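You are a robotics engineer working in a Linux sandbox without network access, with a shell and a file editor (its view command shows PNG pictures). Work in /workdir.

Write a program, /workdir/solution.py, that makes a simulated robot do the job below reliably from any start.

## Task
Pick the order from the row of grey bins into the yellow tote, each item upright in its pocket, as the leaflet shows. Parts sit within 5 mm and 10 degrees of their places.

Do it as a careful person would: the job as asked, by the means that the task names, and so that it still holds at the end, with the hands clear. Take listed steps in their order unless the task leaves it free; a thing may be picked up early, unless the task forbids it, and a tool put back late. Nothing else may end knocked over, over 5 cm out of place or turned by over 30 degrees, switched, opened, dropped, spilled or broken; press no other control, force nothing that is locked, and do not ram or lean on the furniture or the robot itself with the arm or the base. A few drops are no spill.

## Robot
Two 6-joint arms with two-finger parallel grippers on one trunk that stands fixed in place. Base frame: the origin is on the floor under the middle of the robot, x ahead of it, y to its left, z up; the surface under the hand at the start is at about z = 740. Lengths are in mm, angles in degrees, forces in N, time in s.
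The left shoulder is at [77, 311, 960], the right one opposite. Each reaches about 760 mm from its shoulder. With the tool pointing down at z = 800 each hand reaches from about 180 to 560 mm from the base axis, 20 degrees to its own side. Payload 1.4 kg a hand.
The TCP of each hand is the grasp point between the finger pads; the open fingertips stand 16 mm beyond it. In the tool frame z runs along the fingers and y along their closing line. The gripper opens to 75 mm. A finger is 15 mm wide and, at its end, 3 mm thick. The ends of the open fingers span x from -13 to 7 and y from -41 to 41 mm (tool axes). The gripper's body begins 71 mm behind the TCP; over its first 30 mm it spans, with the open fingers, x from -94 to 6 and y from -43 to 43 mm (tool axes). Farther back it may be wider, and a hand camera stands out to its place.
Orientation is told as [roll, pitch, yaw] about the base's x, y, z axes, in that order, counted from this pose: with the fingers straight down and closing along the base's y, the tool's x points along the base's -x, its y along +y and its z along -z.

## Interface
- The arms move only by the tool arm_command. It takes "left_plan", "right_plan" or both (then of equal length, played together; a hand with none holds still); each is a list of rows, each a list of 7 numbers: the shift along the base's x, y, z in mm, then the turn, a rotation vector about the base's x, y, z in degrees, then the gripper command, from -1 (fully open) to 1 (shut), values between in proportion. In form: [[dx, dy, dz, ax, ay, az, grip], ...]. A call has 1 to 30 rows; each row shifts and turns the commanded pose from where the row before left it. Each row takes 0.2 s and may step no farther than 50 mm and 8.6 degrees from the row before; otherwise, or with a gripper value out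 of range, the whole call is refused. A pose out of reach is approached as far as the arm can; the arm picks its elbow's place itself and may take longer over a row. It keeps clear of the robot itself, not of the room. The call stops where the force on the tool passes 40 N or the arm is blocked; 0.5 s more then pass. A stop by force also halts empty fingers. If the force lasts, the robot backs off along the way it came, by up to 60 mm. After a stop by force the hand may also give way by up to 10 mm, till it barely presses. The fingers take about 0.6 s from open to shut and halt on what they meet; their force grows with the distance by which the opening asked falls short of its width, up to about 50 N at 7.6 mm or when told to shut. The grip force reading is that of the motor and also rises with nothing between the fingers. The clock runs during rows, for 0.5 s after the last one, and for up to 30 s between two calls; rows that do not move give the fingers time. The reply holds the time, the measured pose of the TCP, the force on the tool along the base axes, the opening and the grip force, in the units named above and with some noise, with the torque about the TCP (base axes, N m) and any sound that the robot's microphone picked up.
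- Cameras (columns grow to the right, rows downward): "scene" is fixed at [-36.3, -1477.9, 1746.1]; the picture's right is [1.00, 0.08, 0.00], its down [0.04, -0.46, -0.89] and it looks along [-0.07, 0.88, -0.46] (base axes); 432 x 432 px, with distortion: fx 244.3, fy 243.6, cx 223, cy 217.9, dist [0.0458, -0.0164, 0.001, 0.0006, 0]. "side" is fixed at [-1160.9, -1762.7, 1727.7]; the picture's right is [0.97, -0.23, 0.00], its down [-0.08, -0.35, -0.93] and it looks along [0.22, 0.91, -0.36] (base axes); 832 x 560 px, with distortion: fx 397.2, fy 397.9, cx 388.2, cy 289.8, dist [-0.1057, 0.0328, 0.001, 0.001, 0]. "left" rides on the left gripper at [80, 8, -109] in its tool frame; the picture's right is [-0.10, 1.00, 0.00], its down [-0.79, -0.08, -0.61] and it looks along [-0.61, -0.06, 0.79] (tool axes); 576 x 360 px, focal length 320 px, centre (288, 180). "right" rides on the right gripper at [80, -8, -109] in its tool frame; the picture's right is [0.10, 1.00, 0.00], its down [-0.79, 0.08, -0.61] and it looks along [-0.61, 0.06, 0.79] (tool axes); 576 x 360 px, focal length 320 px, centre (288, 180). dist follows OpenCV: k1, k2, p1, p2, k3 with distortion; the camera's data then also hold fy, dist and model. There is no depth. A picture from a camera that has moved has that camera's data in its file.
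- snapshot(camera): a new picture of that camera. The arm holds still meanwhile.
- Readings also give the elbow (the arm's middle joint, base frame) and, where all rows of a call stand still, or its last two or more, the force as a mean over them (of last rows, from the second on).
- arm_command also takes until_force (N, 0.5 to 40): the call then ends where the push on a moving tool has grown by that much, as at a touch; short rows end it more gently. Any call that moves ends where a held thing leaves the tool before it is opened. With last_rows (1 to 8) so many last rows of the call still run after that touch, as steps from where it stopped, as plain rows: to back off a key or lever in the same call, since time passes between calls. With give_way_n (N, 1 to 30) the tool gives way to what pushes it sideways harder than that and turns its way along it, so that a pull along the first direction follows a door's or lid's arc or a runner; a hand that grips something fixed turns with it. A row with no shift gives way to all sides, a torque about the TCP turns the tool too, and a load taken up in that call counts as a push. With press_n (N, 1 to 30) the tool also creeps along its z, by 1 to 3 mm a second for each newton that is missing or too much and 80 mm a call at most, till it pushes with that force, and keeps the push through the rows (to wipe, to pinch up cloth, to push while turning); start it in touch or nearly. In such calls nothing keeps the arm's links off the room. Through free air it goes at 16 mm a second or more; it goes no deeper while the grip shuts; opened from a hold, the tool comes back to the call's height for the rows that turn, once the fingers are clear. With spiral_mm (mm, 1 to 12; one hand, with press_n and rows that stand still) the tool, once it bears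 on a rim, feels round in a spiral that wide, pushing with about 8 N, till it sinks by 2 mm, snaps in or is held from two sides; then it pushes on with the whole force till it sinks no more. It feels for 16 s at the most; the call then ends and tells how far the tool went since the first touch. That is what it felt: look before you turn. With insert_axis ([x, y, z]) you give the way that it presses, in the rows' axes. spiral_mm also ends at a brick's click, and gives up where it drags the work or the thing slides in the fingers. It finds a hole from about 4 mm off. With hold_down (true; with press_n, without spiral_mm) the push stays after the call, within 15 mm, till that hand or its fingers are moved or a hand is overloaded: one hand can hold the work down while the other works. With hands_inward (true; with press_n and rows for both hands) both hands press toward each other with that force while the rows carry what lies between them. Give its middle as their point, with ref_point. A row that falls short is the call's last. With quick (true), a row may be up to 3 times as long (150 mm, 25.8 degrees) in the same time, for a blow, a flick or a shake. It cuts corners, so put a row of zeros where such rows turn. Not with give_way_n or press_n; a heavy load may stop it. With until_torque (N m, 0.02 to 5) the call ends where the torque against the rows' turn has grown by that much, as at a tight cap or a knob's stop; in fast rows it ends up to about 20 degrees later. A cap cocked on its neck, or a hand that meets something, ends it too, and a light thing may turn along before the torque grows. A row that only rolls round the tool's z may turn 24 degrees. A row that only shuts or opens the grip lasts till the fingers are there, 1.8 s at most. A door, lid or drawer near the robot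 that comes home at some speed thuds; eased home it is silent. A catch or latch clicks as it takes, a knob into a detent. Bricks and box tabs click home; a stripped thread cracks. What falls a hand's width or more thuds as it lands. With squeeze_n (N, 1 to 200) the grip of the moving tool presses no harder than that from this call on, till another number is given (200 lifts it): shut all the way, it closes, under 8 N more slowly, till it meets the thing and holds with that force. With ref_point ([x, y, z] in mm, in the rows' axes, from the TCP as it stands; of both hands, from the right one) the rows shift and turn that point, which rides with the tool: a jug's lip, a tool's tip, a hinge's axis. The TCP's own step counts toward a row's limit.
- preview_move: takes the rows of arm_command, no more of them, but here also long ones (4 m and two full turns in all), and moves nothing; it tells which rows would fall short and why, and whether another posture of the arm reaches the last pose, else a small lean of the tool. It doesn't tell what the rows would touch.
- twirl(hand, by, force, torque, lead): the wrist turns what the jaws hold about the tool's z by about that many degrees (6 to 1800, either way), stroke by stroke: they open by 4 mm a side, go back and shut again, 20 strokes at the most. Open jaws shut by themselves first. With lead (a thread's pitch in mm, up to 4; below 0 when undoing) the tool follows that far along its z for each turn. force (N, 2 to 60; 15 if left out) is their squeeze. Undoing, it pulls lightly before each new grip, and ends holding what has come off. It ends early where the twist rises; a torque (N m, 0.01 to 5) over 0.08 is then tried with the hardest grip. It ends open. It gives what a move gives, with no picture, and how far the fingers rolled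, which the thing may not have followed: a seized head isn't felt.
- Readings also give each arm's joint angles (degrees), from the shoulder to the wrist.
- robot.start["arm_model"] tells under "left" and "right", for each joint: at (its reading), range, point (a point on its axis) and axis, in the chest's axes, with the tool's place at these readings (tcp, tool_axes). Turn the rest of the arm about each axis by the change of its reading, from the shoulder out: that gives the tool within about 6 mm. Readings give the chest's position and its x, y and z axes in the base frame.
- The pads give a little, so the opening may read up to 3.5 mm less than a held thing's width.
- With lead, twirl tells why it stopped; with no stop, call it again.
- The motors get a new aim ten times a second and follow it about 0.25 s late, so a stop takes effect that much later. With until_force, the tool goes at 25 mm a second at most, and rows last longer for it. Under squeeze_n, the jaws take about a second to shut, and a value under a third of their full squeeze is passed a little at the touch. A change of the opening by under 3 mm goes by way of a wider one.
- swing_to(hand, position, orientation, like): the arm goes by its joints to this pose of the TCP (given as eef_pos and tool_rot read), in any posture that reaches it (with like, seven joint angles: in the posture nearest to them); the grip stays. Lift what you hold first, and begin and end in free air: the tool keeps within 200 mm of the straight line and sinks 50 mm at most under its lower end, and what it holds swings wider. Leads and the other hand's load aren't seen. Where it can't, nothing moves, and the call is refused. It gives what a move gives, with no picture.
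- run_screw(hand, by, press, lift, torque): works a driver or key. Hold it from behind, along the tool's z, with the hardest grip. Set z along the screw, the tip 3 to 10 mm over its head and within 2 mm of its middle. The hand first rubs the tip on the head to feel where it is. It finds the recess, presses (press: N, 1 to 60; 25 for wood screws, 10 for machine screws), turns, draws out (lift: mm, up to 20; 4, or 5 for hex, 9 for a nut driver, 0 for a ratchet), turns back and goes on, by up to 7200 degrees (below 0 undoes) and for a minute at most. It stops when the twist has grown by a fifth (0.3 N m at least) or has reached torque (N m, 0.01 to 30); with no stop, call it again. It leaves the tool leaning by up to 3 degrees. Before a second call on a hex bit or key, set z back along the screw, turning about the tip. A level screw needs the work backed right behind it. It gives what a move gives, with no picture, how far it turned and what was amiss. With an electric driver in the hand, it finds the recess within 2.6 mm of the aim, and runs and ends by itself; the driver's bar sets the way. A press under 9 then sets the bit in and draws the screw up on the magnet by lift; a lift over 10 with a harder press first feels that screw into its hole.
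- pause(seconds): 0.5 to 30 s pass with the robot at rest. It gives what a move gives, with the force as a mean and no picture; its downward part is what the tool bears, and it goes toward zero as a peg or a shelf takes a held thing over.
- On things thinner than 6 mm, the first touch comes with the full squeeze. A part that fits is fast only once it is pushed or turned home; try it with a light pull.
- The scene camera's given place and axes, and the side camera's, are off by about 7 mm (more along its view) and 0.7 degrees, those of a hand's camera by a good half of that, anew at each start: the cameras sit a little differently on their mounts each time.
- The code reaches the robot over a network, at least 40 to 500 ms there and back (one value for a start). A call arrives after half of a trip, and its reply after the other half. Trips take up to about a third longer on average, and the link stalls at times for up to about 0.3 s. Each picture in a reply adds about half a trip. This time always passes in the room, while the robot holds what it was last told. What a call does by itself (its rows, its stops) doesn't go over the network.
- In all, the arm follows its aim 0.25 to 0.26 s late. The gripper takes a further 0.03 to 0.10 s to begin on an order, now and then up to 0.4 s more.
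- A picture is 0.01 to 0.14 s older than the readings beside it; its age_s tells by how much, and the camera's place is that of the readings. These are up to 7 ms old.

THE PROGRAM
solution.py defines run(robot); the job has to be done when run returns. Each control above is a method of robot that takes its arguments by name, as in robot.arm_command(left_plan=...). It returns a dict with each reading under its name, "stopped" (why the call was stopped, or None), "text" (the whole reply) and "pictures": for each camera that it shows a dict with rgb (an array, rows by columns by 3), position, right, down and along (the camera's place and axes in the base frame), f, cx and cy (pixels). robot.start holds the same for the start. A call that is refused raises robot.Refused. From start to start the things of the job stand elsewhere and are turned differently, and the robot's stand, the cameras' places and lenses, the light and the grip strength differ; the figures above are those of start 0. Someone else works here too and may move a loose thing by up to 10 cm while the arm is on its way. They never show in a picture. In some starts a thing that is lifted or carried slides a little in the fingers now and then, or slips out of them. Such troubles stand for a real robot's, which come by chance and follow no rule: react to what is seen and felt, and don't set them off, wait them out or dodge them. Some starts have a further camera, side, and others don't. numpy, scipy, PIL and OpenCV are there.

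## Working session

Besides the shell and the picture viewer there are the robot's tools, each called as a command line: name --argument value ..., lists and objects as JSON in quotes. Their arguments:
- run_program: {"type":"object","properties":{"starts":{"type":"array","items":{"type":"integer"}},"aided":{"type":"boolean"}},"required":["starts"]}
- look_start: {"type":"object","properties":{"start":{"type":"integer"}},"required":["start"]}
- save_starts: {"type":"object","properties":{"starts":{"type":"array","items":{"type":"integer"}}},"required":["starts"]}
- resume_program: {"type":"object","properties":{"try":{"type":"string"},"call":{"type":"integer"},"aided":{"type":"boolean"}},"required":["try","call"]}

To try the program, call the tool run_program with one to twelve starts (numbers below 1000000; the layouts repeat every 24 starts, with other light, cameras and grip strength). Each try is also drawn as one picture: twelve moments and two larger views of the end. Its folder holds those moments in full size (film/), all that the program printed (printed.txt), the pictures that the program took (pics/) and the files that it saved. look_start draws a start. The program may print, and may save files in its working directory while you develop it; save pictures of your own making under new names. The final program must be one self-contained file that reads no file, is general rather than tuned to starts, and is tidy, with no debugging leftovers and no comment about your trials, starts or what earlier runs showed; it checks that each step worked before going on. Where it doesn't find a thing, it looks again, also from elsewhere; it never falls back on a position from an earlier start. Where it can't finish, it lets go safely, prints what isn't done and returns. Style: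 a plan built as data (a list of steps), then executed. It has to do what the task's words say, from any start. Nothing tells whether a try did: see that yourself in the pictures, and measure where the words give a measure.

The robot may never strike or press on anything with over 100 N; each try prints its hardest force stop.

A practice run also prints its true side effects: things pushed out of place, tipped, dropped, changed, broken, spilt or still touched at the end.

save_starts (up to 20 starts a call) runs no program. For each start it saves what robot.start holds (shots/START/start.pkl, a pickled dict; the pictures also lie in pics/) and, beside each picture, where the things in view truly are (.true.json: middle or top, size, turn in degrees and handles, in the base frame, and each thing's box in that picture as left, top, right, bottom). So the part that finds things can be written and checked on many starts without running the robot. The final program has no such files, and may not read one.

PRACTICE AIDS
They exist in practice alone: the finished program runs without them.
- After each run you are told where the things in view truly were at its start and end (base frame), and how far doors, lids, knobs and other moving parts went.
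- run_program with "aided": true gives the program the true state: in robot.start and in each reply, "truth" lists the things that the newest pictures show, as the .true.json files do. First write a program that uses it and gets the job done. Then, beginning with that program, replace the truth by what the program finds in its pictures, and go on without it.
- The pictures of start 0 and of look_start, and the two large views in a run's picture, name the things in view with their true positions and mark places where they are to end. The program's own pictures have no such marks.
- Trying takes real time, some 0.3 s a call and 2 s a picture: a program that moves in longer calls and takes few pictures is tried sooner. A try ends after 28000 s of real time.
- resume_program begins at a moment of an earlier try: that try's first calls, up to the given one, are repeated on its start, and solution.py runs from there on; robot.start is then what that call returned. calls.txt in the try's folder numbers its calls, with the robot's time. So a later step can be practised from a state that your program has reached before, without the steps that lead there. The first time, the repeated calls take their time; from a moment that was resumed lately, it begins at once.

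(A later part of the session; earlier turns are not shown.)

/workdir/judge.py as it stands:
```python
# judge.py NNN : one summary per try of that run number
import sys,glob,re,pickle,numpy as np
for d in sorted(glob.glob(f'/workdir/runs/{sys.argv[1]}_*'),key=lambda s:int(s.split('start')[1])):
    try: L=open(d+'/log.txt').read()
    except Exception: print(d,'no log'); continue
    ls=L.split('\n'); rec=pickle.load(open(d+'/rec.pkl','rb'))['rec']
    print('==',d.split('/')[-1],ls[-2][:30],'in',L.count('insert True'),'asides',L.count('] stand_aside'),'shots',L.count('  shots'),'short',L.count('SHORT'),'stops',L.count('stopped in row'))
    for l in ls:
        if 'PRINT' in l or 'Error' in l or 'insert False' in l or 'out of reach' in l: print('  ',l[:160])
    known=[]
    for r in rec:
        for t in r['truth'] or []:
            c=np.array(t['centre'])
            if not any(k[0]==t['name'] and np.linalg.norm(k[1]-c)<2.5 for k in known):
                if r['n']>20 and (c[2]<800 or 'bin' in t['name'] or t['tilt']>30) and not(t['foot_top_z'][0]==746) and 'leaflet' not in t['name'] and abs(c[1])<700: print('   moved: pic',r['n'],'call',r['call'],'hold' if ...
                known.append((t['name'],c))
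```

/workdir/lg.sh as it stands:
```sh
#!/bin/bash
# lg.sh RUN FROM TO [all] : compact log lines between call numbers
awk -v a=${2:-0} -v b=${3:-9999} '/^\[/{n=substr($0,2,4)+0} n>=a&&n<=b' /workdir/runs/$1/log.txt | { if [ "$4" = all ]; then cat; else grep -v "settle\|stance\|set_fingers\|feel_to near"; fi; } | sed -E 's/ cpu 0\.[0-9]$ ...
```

run_program --starts '[0,3,4,5,6,10,13,21]' --aided true

```text
start 0: the program ran to its end; ended at 570 s after 416 calls; force stops 0; side effects: none; picture: runs/015_start0/film.png
truly, at the start (base frame, mm): order tote middle [610.0, 66.0, 762.0], turned -83.0 degrees; mint tin middle [326.0, -31.0, 787.0], turned -96.0 degrees; mint tin middle [565.0, -242.0, 783.0], turned -82.0 degrees; vitamin jar middle [564.0, 345.0, 783.0], turned -173.0 degrees; crayon box middle [316.0, -231.0, 790.0], turned 10.0 degrees; crayon box middle [391.0, -429.0, 786.0], turned -121.0 degrees; vitamin jar middle [347.0, 346.0, 787.0], turned 60.0 degrees; vitamin jar middle [546.0, 427.0, 783.0], turned -144.0 degrees; mint tin middle [401.0, -114.0, 787.0], turned -22.0 degrees; fairy light box middle [413.0, 207.0, 789.0], turned 111.0 degrees; fairy light box middle [334.0, 103.0, 789.0], turned -95.0 degrees; liquorice tin middle [327.0, -117.0, 787.0], turned -135.0 degrees; zinc jar middle [329.0, 448.0, 787.0], turned -73.0 degrees; third pick bin middle [361.0, -71.0, 772.0], turned -88.0 degrees; first pick bin middle [361.0, 405.0, 772.0], turned -94.0 degrees; fourth pick bin middle [365.0, -304.0, 772.0], turned -83.0 degrees
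truly, at the end (base frame, mm): order tote middle [610.0, 66.0, 762.0], turned -83.0 degrees; mint tin middle [558.0, 130.0, 789.0], turned -134.0 degrees; mint tin middle [565.0, -242.0, 783.0], turned -82.0 degrees; vitamin jar middle [644.0, 140.0, 789.0], turned 158.0 degrees; crayon box middle [575.0, -9.0, 792.0], turned 97.0 degrees; crayon box middle [583.0, -79.0, 792.0], turned -83.0 degrees; vitamin jar middle [566.0, 62.0, 789.0], turned -59.0 degrees; vitamin jar middle [635.0, 208.0, 789.0], turned -163.0 degrees; mint tin middle [651.0, 71.0, 789.0], turned -21.0 degrees; fairy light box middle [668.0, -66.0, 791.0], turned 97.0 degrees; fairy light box middle [659.0, 2.0, 791.0], turned 7.0 degrees; zinc jar middle [329.0, 448.0, 787.0], turned -73.0 degrees; first pick bin middle [361.0, 405.0, 772.0], turned -94.0 degrees; chalk box middle [403.0, -341.0, 786.0], turned -79.0 degrees; fourth pick bin middle [365.0, -301.0, 772.0], turned -83.0 degrees; second pick bin middle [372.0, 146.0, 772.0], turned -94.0 degrees
put mint tin 3 into its pocket: the hand met something on its way to the mint tin
put mint tin 3 into its pocket: the hand met something on its way to the mint tin
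put mint tin 3 into its pocket: the mint tin is not where it was seen
NOT DONE: put mint tin 3 into its pocket

start 3: the program ran to its end; ended at 443 s after 381 calls; force stops 0; side effects: none; picture: runs/015_start3/film.png
truly, at the start (base frame, mm): order tote middle [576.0, 164.0, 762.0], turned -92.0 degrees; mint tin middle [340.0, 97.0, 787.0], turned 169.0 degrees; mint tin middle [509.0, -101.0, 783.0], turned 72.0 degrees; vitamin jar middle [601.0, 409.0, 783.0], turned -1.0 degrees; crayon box middle [346.0, -180.0, 790.0], turned 147.0 degrees; vitamin jar middle [414.0, 475.0, 787.0], turned -132.0 degrees; vitamin jar middle [584.0, 514.0, 783.0], turned 55.0 degrees; mint tin middle [422.0, 73.0, 787.0], turned 64.0 degrees; fairy light box middle [398.0, 314.0, 789.0], turned 175.0 degrees; fairy light box middle [340.0, 209.0, 789.0], turned -89.0 degrees; liquorice tin middle [350.0, -12.0, 787.0], turned -132.0 degrees; bulb box middle [408.0, 214.0, 783.0], turned -86.0 degrees; second pick bin middle [373.0, 256.0, 772.0], turned -88.0 degrees; third pick bin middle [381.0, 36.0, 772.0], turned -85.0 degrees; fourth pick bin middle [384.0, -192.0, 772.0], turned -94.0 degrees; chalk box middle [414.0, -238.0, 786.0], turned -90.0 degrees
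truly, at the end (base frame, mm): order tote middle [576.0, 164.0, 762.0], turned -92.0 degrees; mint tin middle [534.0, 235.0, 789.0], turned -162.0 degrees; mint tin middle [619.0, 164.0, 789.0], turned 104.0 degrees; vitamin jar middle [620.0, 233.0, 789.0], turned 1.0 degrees; crayon box middle [533.0, 98.0, 792.0], turned 88.0 degrees; crayon box middle [531.0, 29.0, 792.0], turned -92.0 degrees; vitamin jar middle [622.0, 301.0, 789.0], turned 4.0 degrees; mint tin middle [537.0, 302.0, 789.0], turned 60.0 degrees; fairy light box middle [615.0, 26.0, 791.0], turned 178.0 degrees; fairy light box middle [616.0, 95.0, 791.0], turned -91.0 degrees; zinc jar middle [348.0, 534.0, 787.0], turned -80.0 degrees; first pick bin middle [375.0, 488.0, 772.0], turned -100.0 degrees; second pick bin middle [373.0, 256.0, 772.0], turned -88.0 degrees; chalk box middle [414.0, -238.0, 786.0], turned -90.0 degrees; bulb box middle [408.0, 214.0, 783.0], turned -86.0 degrees; balm middle [400.0, -725.0, 771.0], turned -90.0 degrees

start 4: the program ran to its end; ended at 340 s after 279 calls; force stops 0; side effects: pk tin1 is still touched; picture: runs/015_start4/film.png
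truly, at the start (base frame, mm): order tote middle [531.0, -45.0, 762.0], turned 84.0 degrees; mint tin middle [290.0, -84.0, 787.0], turned -103.0 degrees; mint tin middle [347.0, -174.0, 787.0], turned -130.0 degrees; vitamin jar middle [446.0, 206.0, 783.0], turned 69.0 degrees; crayon box middle [351.0, -365.0, 790.0], turned -98.0 degrees; crayon box middle [265.0, -453.0, 790.0], turned -90.0 degrees; vitamin jar middle [549.0, 391.0, 783.0], turned 115.0 degrees; vitamin jar middle [566.0, 198.0, 783.0], turned 122.0 degrees; mint tin middle [543.0, -300.0, 783.0], turned -174.0 degrees; fairy light box middle [288.0, 95.0, 789.0], turned -69.0 degrees; fairy light box middle [468.0, 302.0, 785.0], turned 107.0 degrees; zinc jar middle [293.0, 381.0, 787.0], turned -70.0 degrees; liquorice tin middle [280.0, -169.0, 787.0], turned -143.0 degrees; third pick bin middle [319.0, -127.0, 772.0], turned -96.0 degrees; first pick bin middle [328.0, 340.0, 772.0], turned -90.0 degrees; fourth pick bin middle [318.0, -398.0, 772.0], turned -90.0 degrees
truly, at the end (base frame, mm): order tote middle [532.0, -45.0, 762.0], turned 84.0 degrees; mint tin middle [434.0, -315.0, 911.0], turned -17.0 degrees; mint tin middle [347.0, -174.0, 787.0], turned -130.0 degrees; vitamin jar middle [481.0, -108.0, 789.0], turned 42.0 degrees; crayon box middle [351.0, -365.0, 790.0], turned -98.0 degrees; crayon box middle [265.0, -453.0, 790.0], turned -90.0 degrees; vitamin jar middle [573.0, -48.0, 789.0], turned 77.0 degrees; vitamin jar middle [475.0, -177.0, 789.0], turned 58.0 degrees; mint tin middle [567.0, -117.0, 789.0], turned -117.0 degrees; fairy light box middle [496.0, 29.0, 791.0], turned 174.0 degrees; fairy light box middle [502.0, 95.0, 791.0], turned -95.0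 degrees; chalk box middle [351.0, -442.0, 786.0], turned -86.0 degrees; fourth pick bin middle [318.0, -398.0, 772.0], turned -90.0 degrees; zinc jar middle [293.0, 381.0, 787.0], turned -70.0 degrees; liquorice tin middle [280.0, -169.0, 787.0], turned -143.0 degrees; third pick bin middle [319.0, -127.0, 772.0], turned -96.0 degrees
put mint tin 2 into its pocket: the right arm did not arrive (it fell short)
ss_time(); r = fn(s, *a, **k)
                                  ~~^^^^^^^^^^^^
  File "solution.py", line 1364, in stand_aside
    arm.travel(shift(z=HOVER) @ foot @ load.hold)
    ~~~~~~~~~~^^^^^^^^^^^^^^^^^^^^^^^^^^^^^^^^^^^
  File "solution.py", line 442, in travel
    self.go(self.arc(at_height(goal, max(goal[2, 3], CARRY_HEIGHT))))
    ~~~~~~~^^^^^^^^^^^^^^^^^^^^^^^^^^^^^^^^^^^^^^^^^^^^^^^^^^^^^^^^^^
  File "solution.py", line 412, in go
    raise Failure(f"the {self.name} arm did not arrive ({stopped or 'it fell short'})")
<run_path>.Failure: the right arm did not arrive (it fell short)

start 5: the program ran to its end; ended at 352 s after 313 calls; force stops 0; side effects: pk lights2 is still touched; picture: runs/015_start5/film.png
truly, at the start (base frame, mm): order tote middle [597.0, -34.0, 762.0], turned -82.0 degrees; mint tin middle [338.0, -61.0, 787.0], turned -97.0 degrees; mint tin middle [415.0, -136.0, 787.0], turned 138.0 degrees; vitamin jar middle [389.0, 280.0, 787.0], turned -89.0 degrees; crayon box middle [386.0, -503.0, 786.0], turned 69.0 degrees; crayon box middle [515.0, -273.0, 786.0], turned 145.0 degrees; vitamin jar middle [321.0, 285.0, 787.0], turned -97.0 degrees; vitamin jar middle [525.0, 446.0, 783.0], turned -145.0 degrees; mint tin middle [407.0, -60.0, 787.0], turned -41.0 degrees; fairy light box middle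 [533.0, 237.0, 785.0], turned -173.0 degrees; fairy light box middle [339.0, 96.0, 789.0], turned 160.0 degrees; liquorice tin middle [339.0, -147.0, 787.0], turned -136.0 degrees; zinc jar middle [326.0, 370.0, 787.0], turned -74.0 degrees; third pick bin middle [373.0, -101.0, 772.0], turned -89.0 degrees; fourth pick bin middle [378.0, -350.0, 772.0], turned -90.0 degrees; first pick bin middle [358.0, 327.0, 772.0], turned -94.0 degrees
truly, at the end (base frame, mm): order tote middle [597.0, -33.0, 762.0], turned -82.0 degrees; mint tin middle [338.0, -61.0, 787.0], turned -97.0 degrees; mint tin middle [415.0, -136.0, 787.0], turned 138.0 degrees; vitamin jar middle [619.0, 110.0, 789.0], turned -86.0 degrees; crayon box middle [386.0, -503.0, 786.0], turned 69.0 degrees; crayon box middle [515.0, -273.0, 786.0], turned 145.0 degrees; vitamin jar middle [554.0, -38.0, 789.0], turned -167.0 degrees; vitamin jar middle [630.0, 41.0, 789.0], turned -163.0 degrees; mint tin middle [407.0, -60.0, 787.0], turned -41.0 degrees; fairy light box middle [533.0, 237.0, 785.0], turned -173.0 degrees; fairy light box middle [620.0, -172.0, 862.0], turned -171.0 degrees; zinc jar middle [326.0, 370.0, 787.0], turned -74.0 degrees; third pick bin middle [373.0, -101.0, 772.0], turned -89.0 degrees; liquorice tin middle [339.0, -147.0, 787.0], turned -136.0 degrees; first pick bin middle [358.0, 327.0, 772.0], turned -94.0 degrees; chalk box middle [411.0, -395.0, 786.0], turned -86.0 degrees
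find the tote and the goods: the views of the tote do not agree
put fairy light box 1 into its pocket: the right arm did not arrive (it fell short)
):
  File "solution.py", line 1532, in run
    try: _run(_Robot(robot))
         ~~~~^^^^^^^^^^^^^^^
  File "solution.py", line 1462, in run
    job.recover()
    ~~~~~~~~~~~^^
  File "solution.py", line 1433, in recover
    arm.rise()
    ~~~~~~~~^^
  File "solution.py", line 437, in rise
    self.go(self.line(at_height(self.pose, CARRY_HEIGHT)))
    ~~~~~~~^^^^^^^^^^^^^^^^^^^^^^^^^^^^^^^^^^^^^^^^^^^^^^^
  File "solution.py", line 412, in go
    raise Failure(f"the {self.name} arm did not arrive ({stopped or 'it fell short'})")
<run_path>.Failure: the right arm did not arrive (it fell short)

start 6: the program ran to its end; ended at 537 s after 458 calls; force stops 0; side effects: none; picture: runs/015_start6/film.png
truly, at the start (base frame, mm): order tote middle [661.0, -34.0, 762.0], turned -91.0 degrees; mint tin middle [675.0, -346.0, 783.0], turned 50.0 degrees; mint tin middle [554.0, -287.0, 783.0], turned 66.0 degrees; vitamin jar middle [460.0, 283.0, 787.0], turned -93.0 degrees; crayon box middle [407.0, -576.0, 786.0], turned -18.0 degrees; crayon box middle [449.0, -370.0, 790.0], turned -70.0 degrees; vitamin jar middle [331.0, 230.0, 783.0], turned 68.0 degrees; vitamin jar middle [564.0, 364.0, 783.0], turned 157.0 degrees; mint tin middle [463.0, -231.0, 787.0], turned -151.0 degrees; fairy light box middle [425.0, 113.0, 789.0], turned -175.0 degrees; fairy light box middle [660.0, 208.0, 785.0], turned 130.0 degrees; zinc jar middle [394.0, 331.0, 787.0], turned -70.0 degrees; first pick bin middle [428.0, 290.0, 772.0], turned -90.0 degrees; chalk box middle [451.0, -439.0, 786.0], turned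 -89.0 degrees; fourth pick bin middle [421.0, -393.0, 772.0], turned -93.0 degrees; liquorice tin middle [385.0, -210.0, 787.0], turned -144.0 degrees
truly, at the end (base frame, mm): order tote middle [661.0, -34.0, 762.0], turned -91.0 degrees; mint tin middle [703.0, -34.0, 789.0], turned 53.0 degrees; mint tin middle [618.0, 103.0, 789.0], turned 43.0 degrees; vitamin jar middle [704.0, 104.0, 789.0], turned -127.0 degrees; crayon box middle [616.0, -103.0, 792.0], turned 89.0 degrees; crayon box middle [615.0, -172.0, 792.0], turned -91.0 degrees; vitamin jar middle [618.0, -33.0, 789.0], turned 30.0 degrees; vitamin jar middle [704.0, 34.0, 789.0], turned 115.0 degrees; mint tin middle [619.0, 34.0, 789.0], turned -87.0 degrees; fairy light box middle [701.0, -171.0, 791.0], turned 90.0 degrees; fairy light box middle [702.0, -102.0, 791.0], turned 90.0 degrees; chalk box middle [451.0, -439.0, 786.0], turned -89.0 degrees; fourth pick bin middle [421.0, -393.0, 772.0], turned -93.0 degrees; first pick bin middle [428.0, 290.0, 772.0], turned -90.0 degrees; liquorice tin middle [385.0, -210.0, 787.0], turned -144.0 degrees; third pick bin middle [426.0, -170.0, 772.0], turned -97.0 degrees

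start 10: the program ran to its end; ended at 584 s after 499 calls; force stops 0; side effects: none; picture: runs/015_start10/film.png
truly, at the start (base frame, mm): order tote middle [595.0, 23.0, 762.0], turned 92.0 degrees; mint tin middle [292.0, -39.0, 783.0], turned 170.0 degrees; mint tin middle [422.0, -161.0, 787.0], turned -124.0 degrees; vitamin jar middle [403.0, 271.0, 787.0], turned -39.0 degrees; crayon box middle [378.0, -293.0, 790.0], turned -150.0 degrees; crayon box middle [553.0, -311.0, 786.0], turned -10.0 degrees; vitamin jar middle [659.0, 260.0, 783.0], turned -87.0 degrees; vitamin jar middle [511.0, 399.0, 783.0], turned 96.0 degrees; mint tin middle [676.0, -229.0, 783.0], turned 169.0 degrees; fairy light box middle [379.0, 158.0, 789.0], turned -125.0 degrees; fairy light box middle [341.0, 61.0, 789.0], turned -89.0 degrees; liquorice tin middle [354.0, -164.0, 787.0], turned -136.0 degrees; zinc jar middle [373.0, 400.0, 787.0], turned -90.0 degrees; third pick bin middle [389.0, -118.0, 772.0], turned -89.0 degrees; first pick bin middle [391.0, 350.0, 772.0], turned -110.0 degrees; fourth pick bin middle [361.0, -345.0, 772.0], turned -89.0 degrees
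truly, at the end (base frame, mm): order tote middle [595.0, 23.0, 762.0], turned 92.0 degrees; mint tin middle [553.0, 21.0, 789.0], turned 114.0 degrees; mint tin middle [638.0, -43.0, 789.0], turned -132.0 degrees; vitamin jar middle [553.0, -45.0, 789.0], turned -92.0 degrees; crayon box middle [632.0, 163.0, 792.0], turned -88.0 degrees; crayon box middle [634.0, 93.0, 792.0], turned 92.0 degrees; vitamin jar middle [637.0, 25.0, 789.0], turned -110.0 degrees; vitamin jar middle [554.0, -115.0, 789.0], turned 69.0 degrees; mint tin middle [641.0, -114.0, 789.0], turned -168.0 degrees; fairy light box middle [549.0, 90.0, 791.0], turned -88.0 degrees; fairy light box middle [546.0, 158.0, 791.0], turned -88.0 degrees; zinc jar middle [373.0, 400.0, 787.0], turned -90.0 degrees; chalk box middle [395.0, -389.0, 786.0], turned -85.0 degrees; fourth pick bin middle [361.0, -345.0, 772.0], turned -89.0 degrees; first pick bin middle [391.0, 350.0, 772.0], turned -110.0 degrees; liquorice tin middle [354.0, -164.0, 787.0], turned -136.0 degrees
put mint tin 3 into its pocket: the left arm did not arrive (it fell short)

start 13: the program ran to its end; ended at 456 s after 412 calls; force stops 0; side effects: none; picture: runs/015_start13/film.png
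truly, at the start (base frame, mm): order tote middle [592.0, -33.0, 762.0], turned 89.0 degrees; mint tin middle [321.0, 51.0, 787.0], turned -97.0 degrees; mint tin middle [389.0, -32.0, 787.0], turned -123.0 degrees; vitamin jar middle [398.0, 439.0, 787.0], turned -89.0 degrees; crayon box middle [399.0, -393.0, 786.0], turned 79.0 degrees; crayon box middle [341.0, -170.0, 790.0], turned 166.0 degrees; vitamin jar middle [576.0, 333.0, 783.0], turned -93.0 degrees; vitamin jar middle [578.0, 461.0, 783.0], turned -144.0 degrees; mint tin middle [390.0, 53.0, 787.0], turned -41.0 degrees; fairy light box middle [364.0, 285.0, 789.0], turned -100.0 degrees; fairy light box middle [435.0, 299.0, 789.0], turned -97.0 degrees; zinc jar middle [335.0, 530.0, 787.0], turned -74.0 degrees; liquorice tin middle [321.0, -35.0, 787.0], turned -136.0 degrees; first pick bin middle [366.0, 486.0, 772.0], turned -94.0 degrees; fourth pick bin middle [378.0, -200.0, 772.0], turned -90.0 degrees; chalk box middle [411.0, -245.0, 786.0], turned -86.0 degrees
truly, at the end (base frame, mm): order tote middle [592.0, -33.0, 762.0], turned 89.0 degrees; mint tin middle [631.0, -104.0, 789.0], turned -107.0 degrees; mint tin middle [549.0, -31.0, 789.0], turned -88.0 degrees; vitamin jar middle [545.0, -168.0, 789.0], turned -146.0 degrees; crayon box middle [635.0, 35.0, 792.0], turned 88.0 degrees; crayon box middle [638.0, 103.0, 792.0], turned -92.0 degrees; vitamin jar middle [546.0, -99.0, 789.0], turned -136.0 degrees; vitamin jar middle [634.0, -33.0, 789.0], turned 140.0 degrees; fairy light box middle [551.0, 106.0, 791.0], turned -91.0 degrees; fairy light box middle [549.0, 37.0, 791.0], turned -91.0 degrees; first pick bin middle [366.0, 486.0, 772.0], turned -94.0 degrees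; chalk box middle [411.0, -245.0, 786.0], turned -86.0 degrees; second pick bin middle [390.0, 238.0, 772.0], turned -99.0 degrees; balm middle [400.0, -725.0, 771.0], turned -90.0 degrees; bulb box middle [415.0, 191.0, 783.0], turned -97.0 degrees; fourth pick bin middle [378.0, -200.0, 772.0], turned -90.0 degrees

start 21: the program ran to its end; ended at 587 s after 456 calls; force stops 0; side effects: none; picture: runs/015_start21/film.png
truly, at the start (base frame, mm): order tote middle [641.0, 74.0, 762.0], turned 81.0 degrees; mint tin middle [393.0, -27.0, 787.0], turned -98.0 degrees; mint tin middle [459.0, -111.0, 787.0], turned -124.0 degrees; vitamin jar middle [655.0, 385.0, 783.0], turned -51.0 degrees; crayon box middle [467.0, -306.0, 790.0], turned -134.0 degrees; crayon box middle [538.0, -305.0, 790.0], turned -10.0 degrees; vitamin jar middle [439.0, 337.0, 787.0], turned -159.0 degrees; vitamin jar middle [573.0, 526.0, 783.0], turned -42.0 degrees; mint tin middle [462.0, -27.0, 787.0], turned -42.0 degrees; fairy light box middle [425.0, 223.0, 789.0], turned -179.0 degrees; fairy light box middle [570.0, 323.0, 785.0], turned -72.0 degrees; liquorice tin middle [392.0, -113.0, 787.0], turned -137.0 degrees; third pick bin middle [427.0, -68.0, 772.0], turned -90.0 degrees; zinc jar middle [400.0, 431.0, 787.0], turned -70.0 degrees; bulb box middle [439.0, 108.0, 783.0], turned -92.0 degrees; first pick bin middle [435.0, 390.0, 772.0], turned -90.0 degrees
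truly, at the end (base frame, mm): order tote middle [641.0, 74.0, 762.0], turned 81.0 degrees; mint tin middle [661.0, -69.0, 789.0], turned -82.0 degrees; mint tin middle [670.0, -1.0, 789.0], turned -131.0 degrees; vitamin jar middle [587.0, 13.0, 789.0], turned -65.0 degrees; crayon box middle [693.0, 134.0, 792.0], turned -99.0 degrees; crayon box middle [704.0, 203.0, 792.0], turned 81.0 degrees; vitamin jar middle [576.0, -54.0, 789.0], turned 67.0 degrees; vitamin jar middle [682.0, 69.0, 789.0], turned -66.0 degrees; mint tin middle [600.0, 81.0, 789.0], turned -55.0 degrees; fairy light box middle [608.0, 149.0, 791.0], turned -99.0 degrees; first pick bin middle [435.0, 390.0, 772.0], turned -90.0 degrees; chalk box middle [532.0, -369.0, 786.0], turned -97.0 degrees; fourth pick bin middle [508.0, -319.0, 772.0], turned -100.0 degrees; second pick bin middle [410.0, 154.0, 772.0], turned -94.0 degrees; liquorice tin middle [392.0, -113.0, 787.0], turned -137.0 degrees
```

```bash
cd /workdir && python3 judge.py 015
```

```text
== 015_start0 [416   570] end cpu 31.9918715 in 9 asides 0 shots 8 short 9 stops 10
   [326   426] PRINT put mint tin 3 into its pocket: the hand met something on its way to the mint tin
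   [341   455] PRINT put mint tin 3 into its pocket: the hand met something on its way to the mint tin
   [352   478] PRINT put mint tin 3 into its pocket: the mint tin is not where it was seen
   [353   480] PRINT NOT DONE: put mint tin 3 into its pocket
   moved: pic 44 call 227 hold fairy light box [503.0, 100.0, 914.0] -26.0 tilt 37
   moved: pic 70 call 401 hold crayon box [487.0, 85.0, 921.0] 62.0 tilt 36
   moved: pic 70 call 401 hold chalk box [403.0, -341.0, 786.0] -79.0 tilt 0
== 015_start3 [381   443] end cpu 32.5638224 in 10 asides 0 shots 1 short 6 stops 0
   moved: pic 43 call 212 hold fairy light box [477.0, 142.0, 917.0] 159.0 tilt 34
   moved: pic 58 call 305 hold mint tin [455.0, 219.0, 928.0] -151.0 tilt 49
== 015_start4 [279   340] end cpu 31.4128329 in 6 asides 0 shots 0 short 2 stops 4
   [278   334] PRINT put mint tin 2 into its pocket: the right arm did not arrive (it fell short)
== 015_start5 [313   352] end cpu 34.5367935 in 3 asides 1 shots 12 short 1 stops 0
   [ 77    75] PRINT find the tote and the goods: the views of the tote do not agree
   [272   307] insert False cpu 0.2
   [312   351] PRINT put fairy light box 1 into its pocket: the right arm did not arrive (it fell short)
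   moved: pic 60 call 286  fairy light box [586.0, -286.0, 785.0] -180.0 tilt 0
== 015_start6 [458   536] end cpu 34.4135377 in 10 asides 2 shots 1 short 10 stops 6
   [ 91   104] insert False cpu 0.2
   moved: pic 25 call 104  vitamin jar [577.0, 223.0, 783.0] -102.0 tilt 0
   moved: pic 43 call 225  fairy light box [429.0, 247.0, 789.0] 135.0 tilt 0
   moved: pic 45 call 239 hold fairy light box [535.0, -123.0, 928.0] 110.0 tilt 31
   moved: pic 56 call 311 hold mint tin [519.0, -101.0, 929.0] 82.0 tilt 34
   moved: pic 61 call 342 hold mint tin [502.0, -47.0, 931.0] 23.0 tilt 37
   moved: pic 66 call 373 hold mint tin [510.0, -65.0, 924.0] -126.0 tilt 32
== 015_start10 [499   584] end cpu 35.1073536 in 10 asides 3 shots 4 short 8 stops 1
   [114   121] insert False cpu 0.7
   [352   393]    reply ['left hand out of reach, approached as far as the arm can: row 26 (row 26: joint 4 at its end (1 is at the shoulder); short by 22.0 mm and
   [352   393] PRINT put mint tin 3 into its pocket: the left arm did not arrive (it fell short)
   moved: pic 27 call 129  vitamin jar [622.0, 253.0, 783.0] -85.0 tilt 0
   moved: pic 40 call 209 hold vitamin jar [452.0, 64.0, 923.0] -73.0 tilt 42
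   moved: pic 72 call 414  crayon box [358.0, 128.0, 790.0] 61.0 tilt 0
   moved: pic 80 call 467  crayon box [384.0, -71.0, 790.0] -150.0 tilt 0
== 015_start13 [412   456] end cpu 32.8922702 in 10 asides 0 shots 7 short 9 stops 2
   moved: pic 35 call 174 hold vitamin jar [448.0, -5.0, 924.0] -132.0 tilt 32
   moved: pic 66 call 367 hold crayon box [490.0, 95.0, 924.0] -116.0 tilt 42
   moved: pic 71 call 396 hold crayon box [473.0, -74.0, 923.0] 118.0 tilt 38
== 015_start21 [456   587] end cpu 33.7592165 in 10 asides 2 shots 0 short 8 stops 5
   moved: pic 23 call 90 hold vitamin jar [521.0, 127.0, 926.0] -73.0 tilt 33
   moved: pic 66 call 371  crayon box [438.0, -47.0, 790.0] 60.0 tilt 0
   moved: pic 74 call 423  crayon box [416.0, -20.0, 790.0] -135.0 tilt 0
```

```bash
cd /workdir && sed -i "s/ and (c\[2\]<800 or 'bin' in t\['name'\] or t\['tilt'\]>30)/ and (c[2]<800 or 'bin' in t['name'] or not r['hold'])/" judge.py; ./lg.sh 015_start0 311 353 all | grep -v settle; echo; ./lg.sh 015_start4 268 278 all| grep -v "^ "; echo;  ./lg.sh 015_start5 255 312 all | grep -v "^ "
```

```text
[314 405] find_again right min(552,-243,-10|0.83)
[314 405] choose_grip (-2, -1) left Grip(lean=70, depth=18, quarter=0) True
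[315 408] stance take cost 1.3 open 66.0 rise 0.0 [551.6 -242.5 808.] hd -50 lean 70 clear [7.6] room 14.8
[319 416] trace take pic 58 mint ti match 0.73 n 27 change [0.9 -0.5 -3.9 0. -0. -0.1] at [552.4 -243.2 736.1]
[324 423] reply stopped in row 1 (left hand): the force on the tool changed by as much as was asked; the commanded pose now lies on the row's line, as far along as th
[325 424] reply stopped in row 1 (left hand): the force on the tool changed by as much as was asked; the commanded pose now lies on the row's line, as far along as th
[326 426] reply stopped in row 1 (left hand): the force on the tool changed by as much as was asked; the commanded pose now lies on the row's line, as far along as th
[326 426] feel_to SHORT 21 l miss [0.2 0.9 20.8] [-0. 0.2 0.1] F [4.4, -3.8, -2.1] q [-47. 75. 45. -16. -4. 3.]
[326 426] PRINT put mint tin 3 into its pocket: the hand met something on its way to the mint tin
[327 427] fill ========= mint tin
[331 437] find_again right min(552,-243,-10|0.83)
[331 437] choose_grip (-2, -1) left Grip(lean=70, depth=18, quarter=0) True
[332 440] stance take cost 1.3 open 66.0 rise 0.0 [551.5 -242.6 808.] hd -50 lean 70 clear [7.6] room 14.8
[336 448] trace take pic 60 mint ti match 0.81 n 35 change [1. -0.2 -3.4 0. -0. -0.5] at [552.5 -243. 736.6]
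[340 454] reply stopped in row 1 (left hand): the force on the tool changed by as much as was asked; the commanded pose now lies on the row's line, as far along as th
[341 455] reply stopped in row 1 (left hand): the force on the tool changed by as much as was asked; the commanded pose now lies on the row's line, as far along as th
[341 455] feel_to SHORT 38 l miss [0.2 -1.1 37.9] [0. -0.3 0.2] F [5.0, -4.5, -1.7] q [-47. 73. 45. -14. -4. 3.]
[341 455] PRINT put mint tin 3 into its pocket: the hand met something on its way to the mint tin
[342 457] fill ========= mint tin
[346 466] find_again right min(551,-242,12|0.83)
[346 466] choose_grip (-2, -1) left Grip(lean=65, depth=25, quarter=0) True
[347 470] stance take cost 1.9 open 66.0 rise 0.0 [551.3 -241.5 801.] hd -48 lean 65 clear [13.8] room 4.7
[352 478] shots 3
[352 478] trace take pic 62 mint ti match 0.96 n 46 change [3.5 -9.9 -3.2 -0. -0. 0.2] at [556.8 -250.5 736.8]
[352 478] PRINT put mint tin 3 into its pocket: the mint tin is not where it was seen
[353 480] PRINT NOT DONE: put mint tin 3 into its pocket
[353 480] fill ========= crayon box

[269 319] trace take pic 53 mint ti match 0.45 n 46 change [1.7 0.9 -3.1 0. -0. 0.1] at [280.2 -89.6 740.9]
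[270 320] settle r miss [-1. -0.1 -0.9] [0.2 0.2 0.] F [-3.1, -1.3, 0.5] q [38. 20. 110. 48. 2. 46.]
[271 323] feel_to near r miss [1.1 1. 1.1] [-0.2 -0.3 -0.] F [-0.8, 0.1, 1.6] q [38. 26. 115. 37. 2. 46.]
[272 324] settle r miss [-0.4 -0.5 -0.5] [0.2 -0.1 -0.] F [-2.0, -2.4, 1.0] q [38. 26. 115. 37. 1. 46.]
[273 326] set_fingers r 0.0 43.2 27.3
[277 330] trace check_load pic 54 mint ti match 0.65 n 66 change [-0.4 0. -6. -0.1 -0.7 0.1] at [469.5 -147.9 894.4]
[277 330] trace find_tote pic 54 tote match 0.89 n 219 change [0.8 0.6 -0.5 -0.1 -0.1 0.1] at [520.9 -51.5 739.5]
[277 330] stance insert cost 0.6 open 53.0 rise 0.0 [550.1 -193.1 800.] hd -86 lean 1 clear [10.4] room 22.7
[278 334] PRINT put mint tin 2 into its pocket: the right arm did not arrive (it fell short)

[255 283] stance take cost 1.4 open 66.0 rise 0.0 [346.2 87.7 816.] hd -21 lean 35 clear [8.3] room 32.5
[259 289] trace take pic 57 fairy l match 0.83 n 59 change [3.7 -4.1 -0.4 0. -0. 0.3] at [351.4 89.7 743.6]
[262 293] settle r miss [-0.1 -1. -0.5] [0.1 -0.1 -0.4] F [-0.6, -1.4, 0.8] q [63. 47. 68. 57. -35. 84.]
[263 296] feel_to near r miss [-1.6 0.5 1.7] [0.4 -0.1 -0.5] F [0.1, -0.5, 2.1] q [63. 50. 72. 51. -35. 85.]
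[267 300] settle r miss [-0.6 0. 0.3] [-0.3 -0. -0.1] F [2.0, 5.0, -0.5] q [63. 49. 73. 49. -35. 84.]
[268 303] set_fingers r 0.0 42.8 26.1
[272 307] trace check_load pic 58 fairy l match 0.45 n 44 change [3.4 0.1 3.2 0.1 -9.5 -0.1] at [521. -147.4 869.3]
[272 307] trace find_tote pic 58 tote match 0.95 n 196 change [-2.8 1.6 1.3 -0.1 -0. -0.1] at [605.9 -41.2 741.3]
[272 307] stance insert cost inf open 53.0 rise 0.0 [667. -173. 826.1] hd -82 lean 26 clear [27.5] room -85.9
[272 307] insert False
[276 311] trace check_load pic 59 fairy l match 0.81 n 72 change [5.3 0.1 11.4 -0.1 -0.2 -0.2] at [595.6 -294.8 769.3]
[279 315] settle r miss [1.1 -0.2 0.8] [0.3 -0.2 -0.1] F [-3.9, -0.4, -1.3] q [1. 45. 73. 32. -0. 3.]
[280 317] feel_to near r miss [1. -0.8 1.6] [0. 0.1 0.1] F [-0.6, 0.6, 3.8] q [1. 47. 74. 30. 0. 3.]
[281 318] set_fingers r 53.0 52.6 0.0
[283 321] stand_aside fai(596,-296,-0|0.80)
[286 322] find_again right fai(594,-295,0|0.80)
[286 322] choose_grip (2, 1) right Grip(lean=40, depth=18, quarter=0) True
[286 322] stance take cost 0.0 open 66.0 rise 0.0 [593.7 -294.7 812.] hd 0 lean 40 clear [20.] room 69.3
[291 326] shots 3
[291 326] trace take pic 61 fairy l match 0.97 n 57 change [1.1 -0.8 -1.5 -0. 0.1 -0.2] at [594.8 -295.5 738.5]
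[292 328] settle r miss [0.2 0.2 -0.4] [-0.2 -0.1 -0.1] F [-2.7, -0.3, 0.6] q [1. 34. 96. 6. 0. 3.]
[293 330] feel_to near r miss [-0.5 1. -0.1] [-0.2 0.2 -0.1] F [-0.2, 0.1, 1.7] q [1. 39. 99. -1. 0. 3.]
[293 330] settle r miss [-0.5 1. -0.1] [-0.2 0.2 -0.1] F [-0.2, 0.1, 1.7] q [1. 39. 99. -1. 0. 3.]
[294 333] set_fingers r 0.0 42.7 26.0
[298 336] trace check_load pic 62 fairy l match 0.15 n 14 change [3.3 0.1 6.5 0.1 -1.1 -0.3] at [511.4 -150.5 872.8]
[298 336] trace find_tote pic 62 tote match 0.90 n 191 change [2.2 0.5 0.2 -0.2 -0.1 -0.2] at [606.7 -43.4 740.2]
[298 336] stance insert cost 0.1 open 53.0 rise 0.0 [667.5 -174.5 818.6] hd 7 lean 40 clear [18.7] room 34.3
[302 340] trace check_load pic 63 fairy l match 0.13 n 12 change [3.4 0. -2.7 -0.1 0.9 0.1] at [668. -174.2 796.]
[302 340] trace insert pic 63 tote match 0.98 n 54 change [-0.5 -0.8 -0.6 -0. -0. 0.2] at [605.7 -42.9 739.6]
[306 345] settle r miss [9.1 1.9 4.2] [-0.1 -2. 0.] F [-0.6, -2.1, 19.5] q [13. 54. 60. 20. -3. 7.]
[307 347] feel_to SHORT 15 r miss [10.1 2.4 10.9] [0. -2.6 0.1] F [-4.5, -3.9, 27.0] q [14. 55. 62. 18. -3. 7.]
[310 348] trace check_load pic 64 fairy l match 0.20 n 18 change [6.6 0.1 -4.6 0.1 -4.9 -0.2] at [675.7 -171.2 784.]
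[310 348] trace insert pic 64 tote match 0.07 n 4 change [-2.2 0.6 0.2 0. 0. 0.1] at [607. -41.1 740.4]
[312 351] PRINT put fairy light box 1 into its pocket: the right arm did not arrive (it fell short)
```

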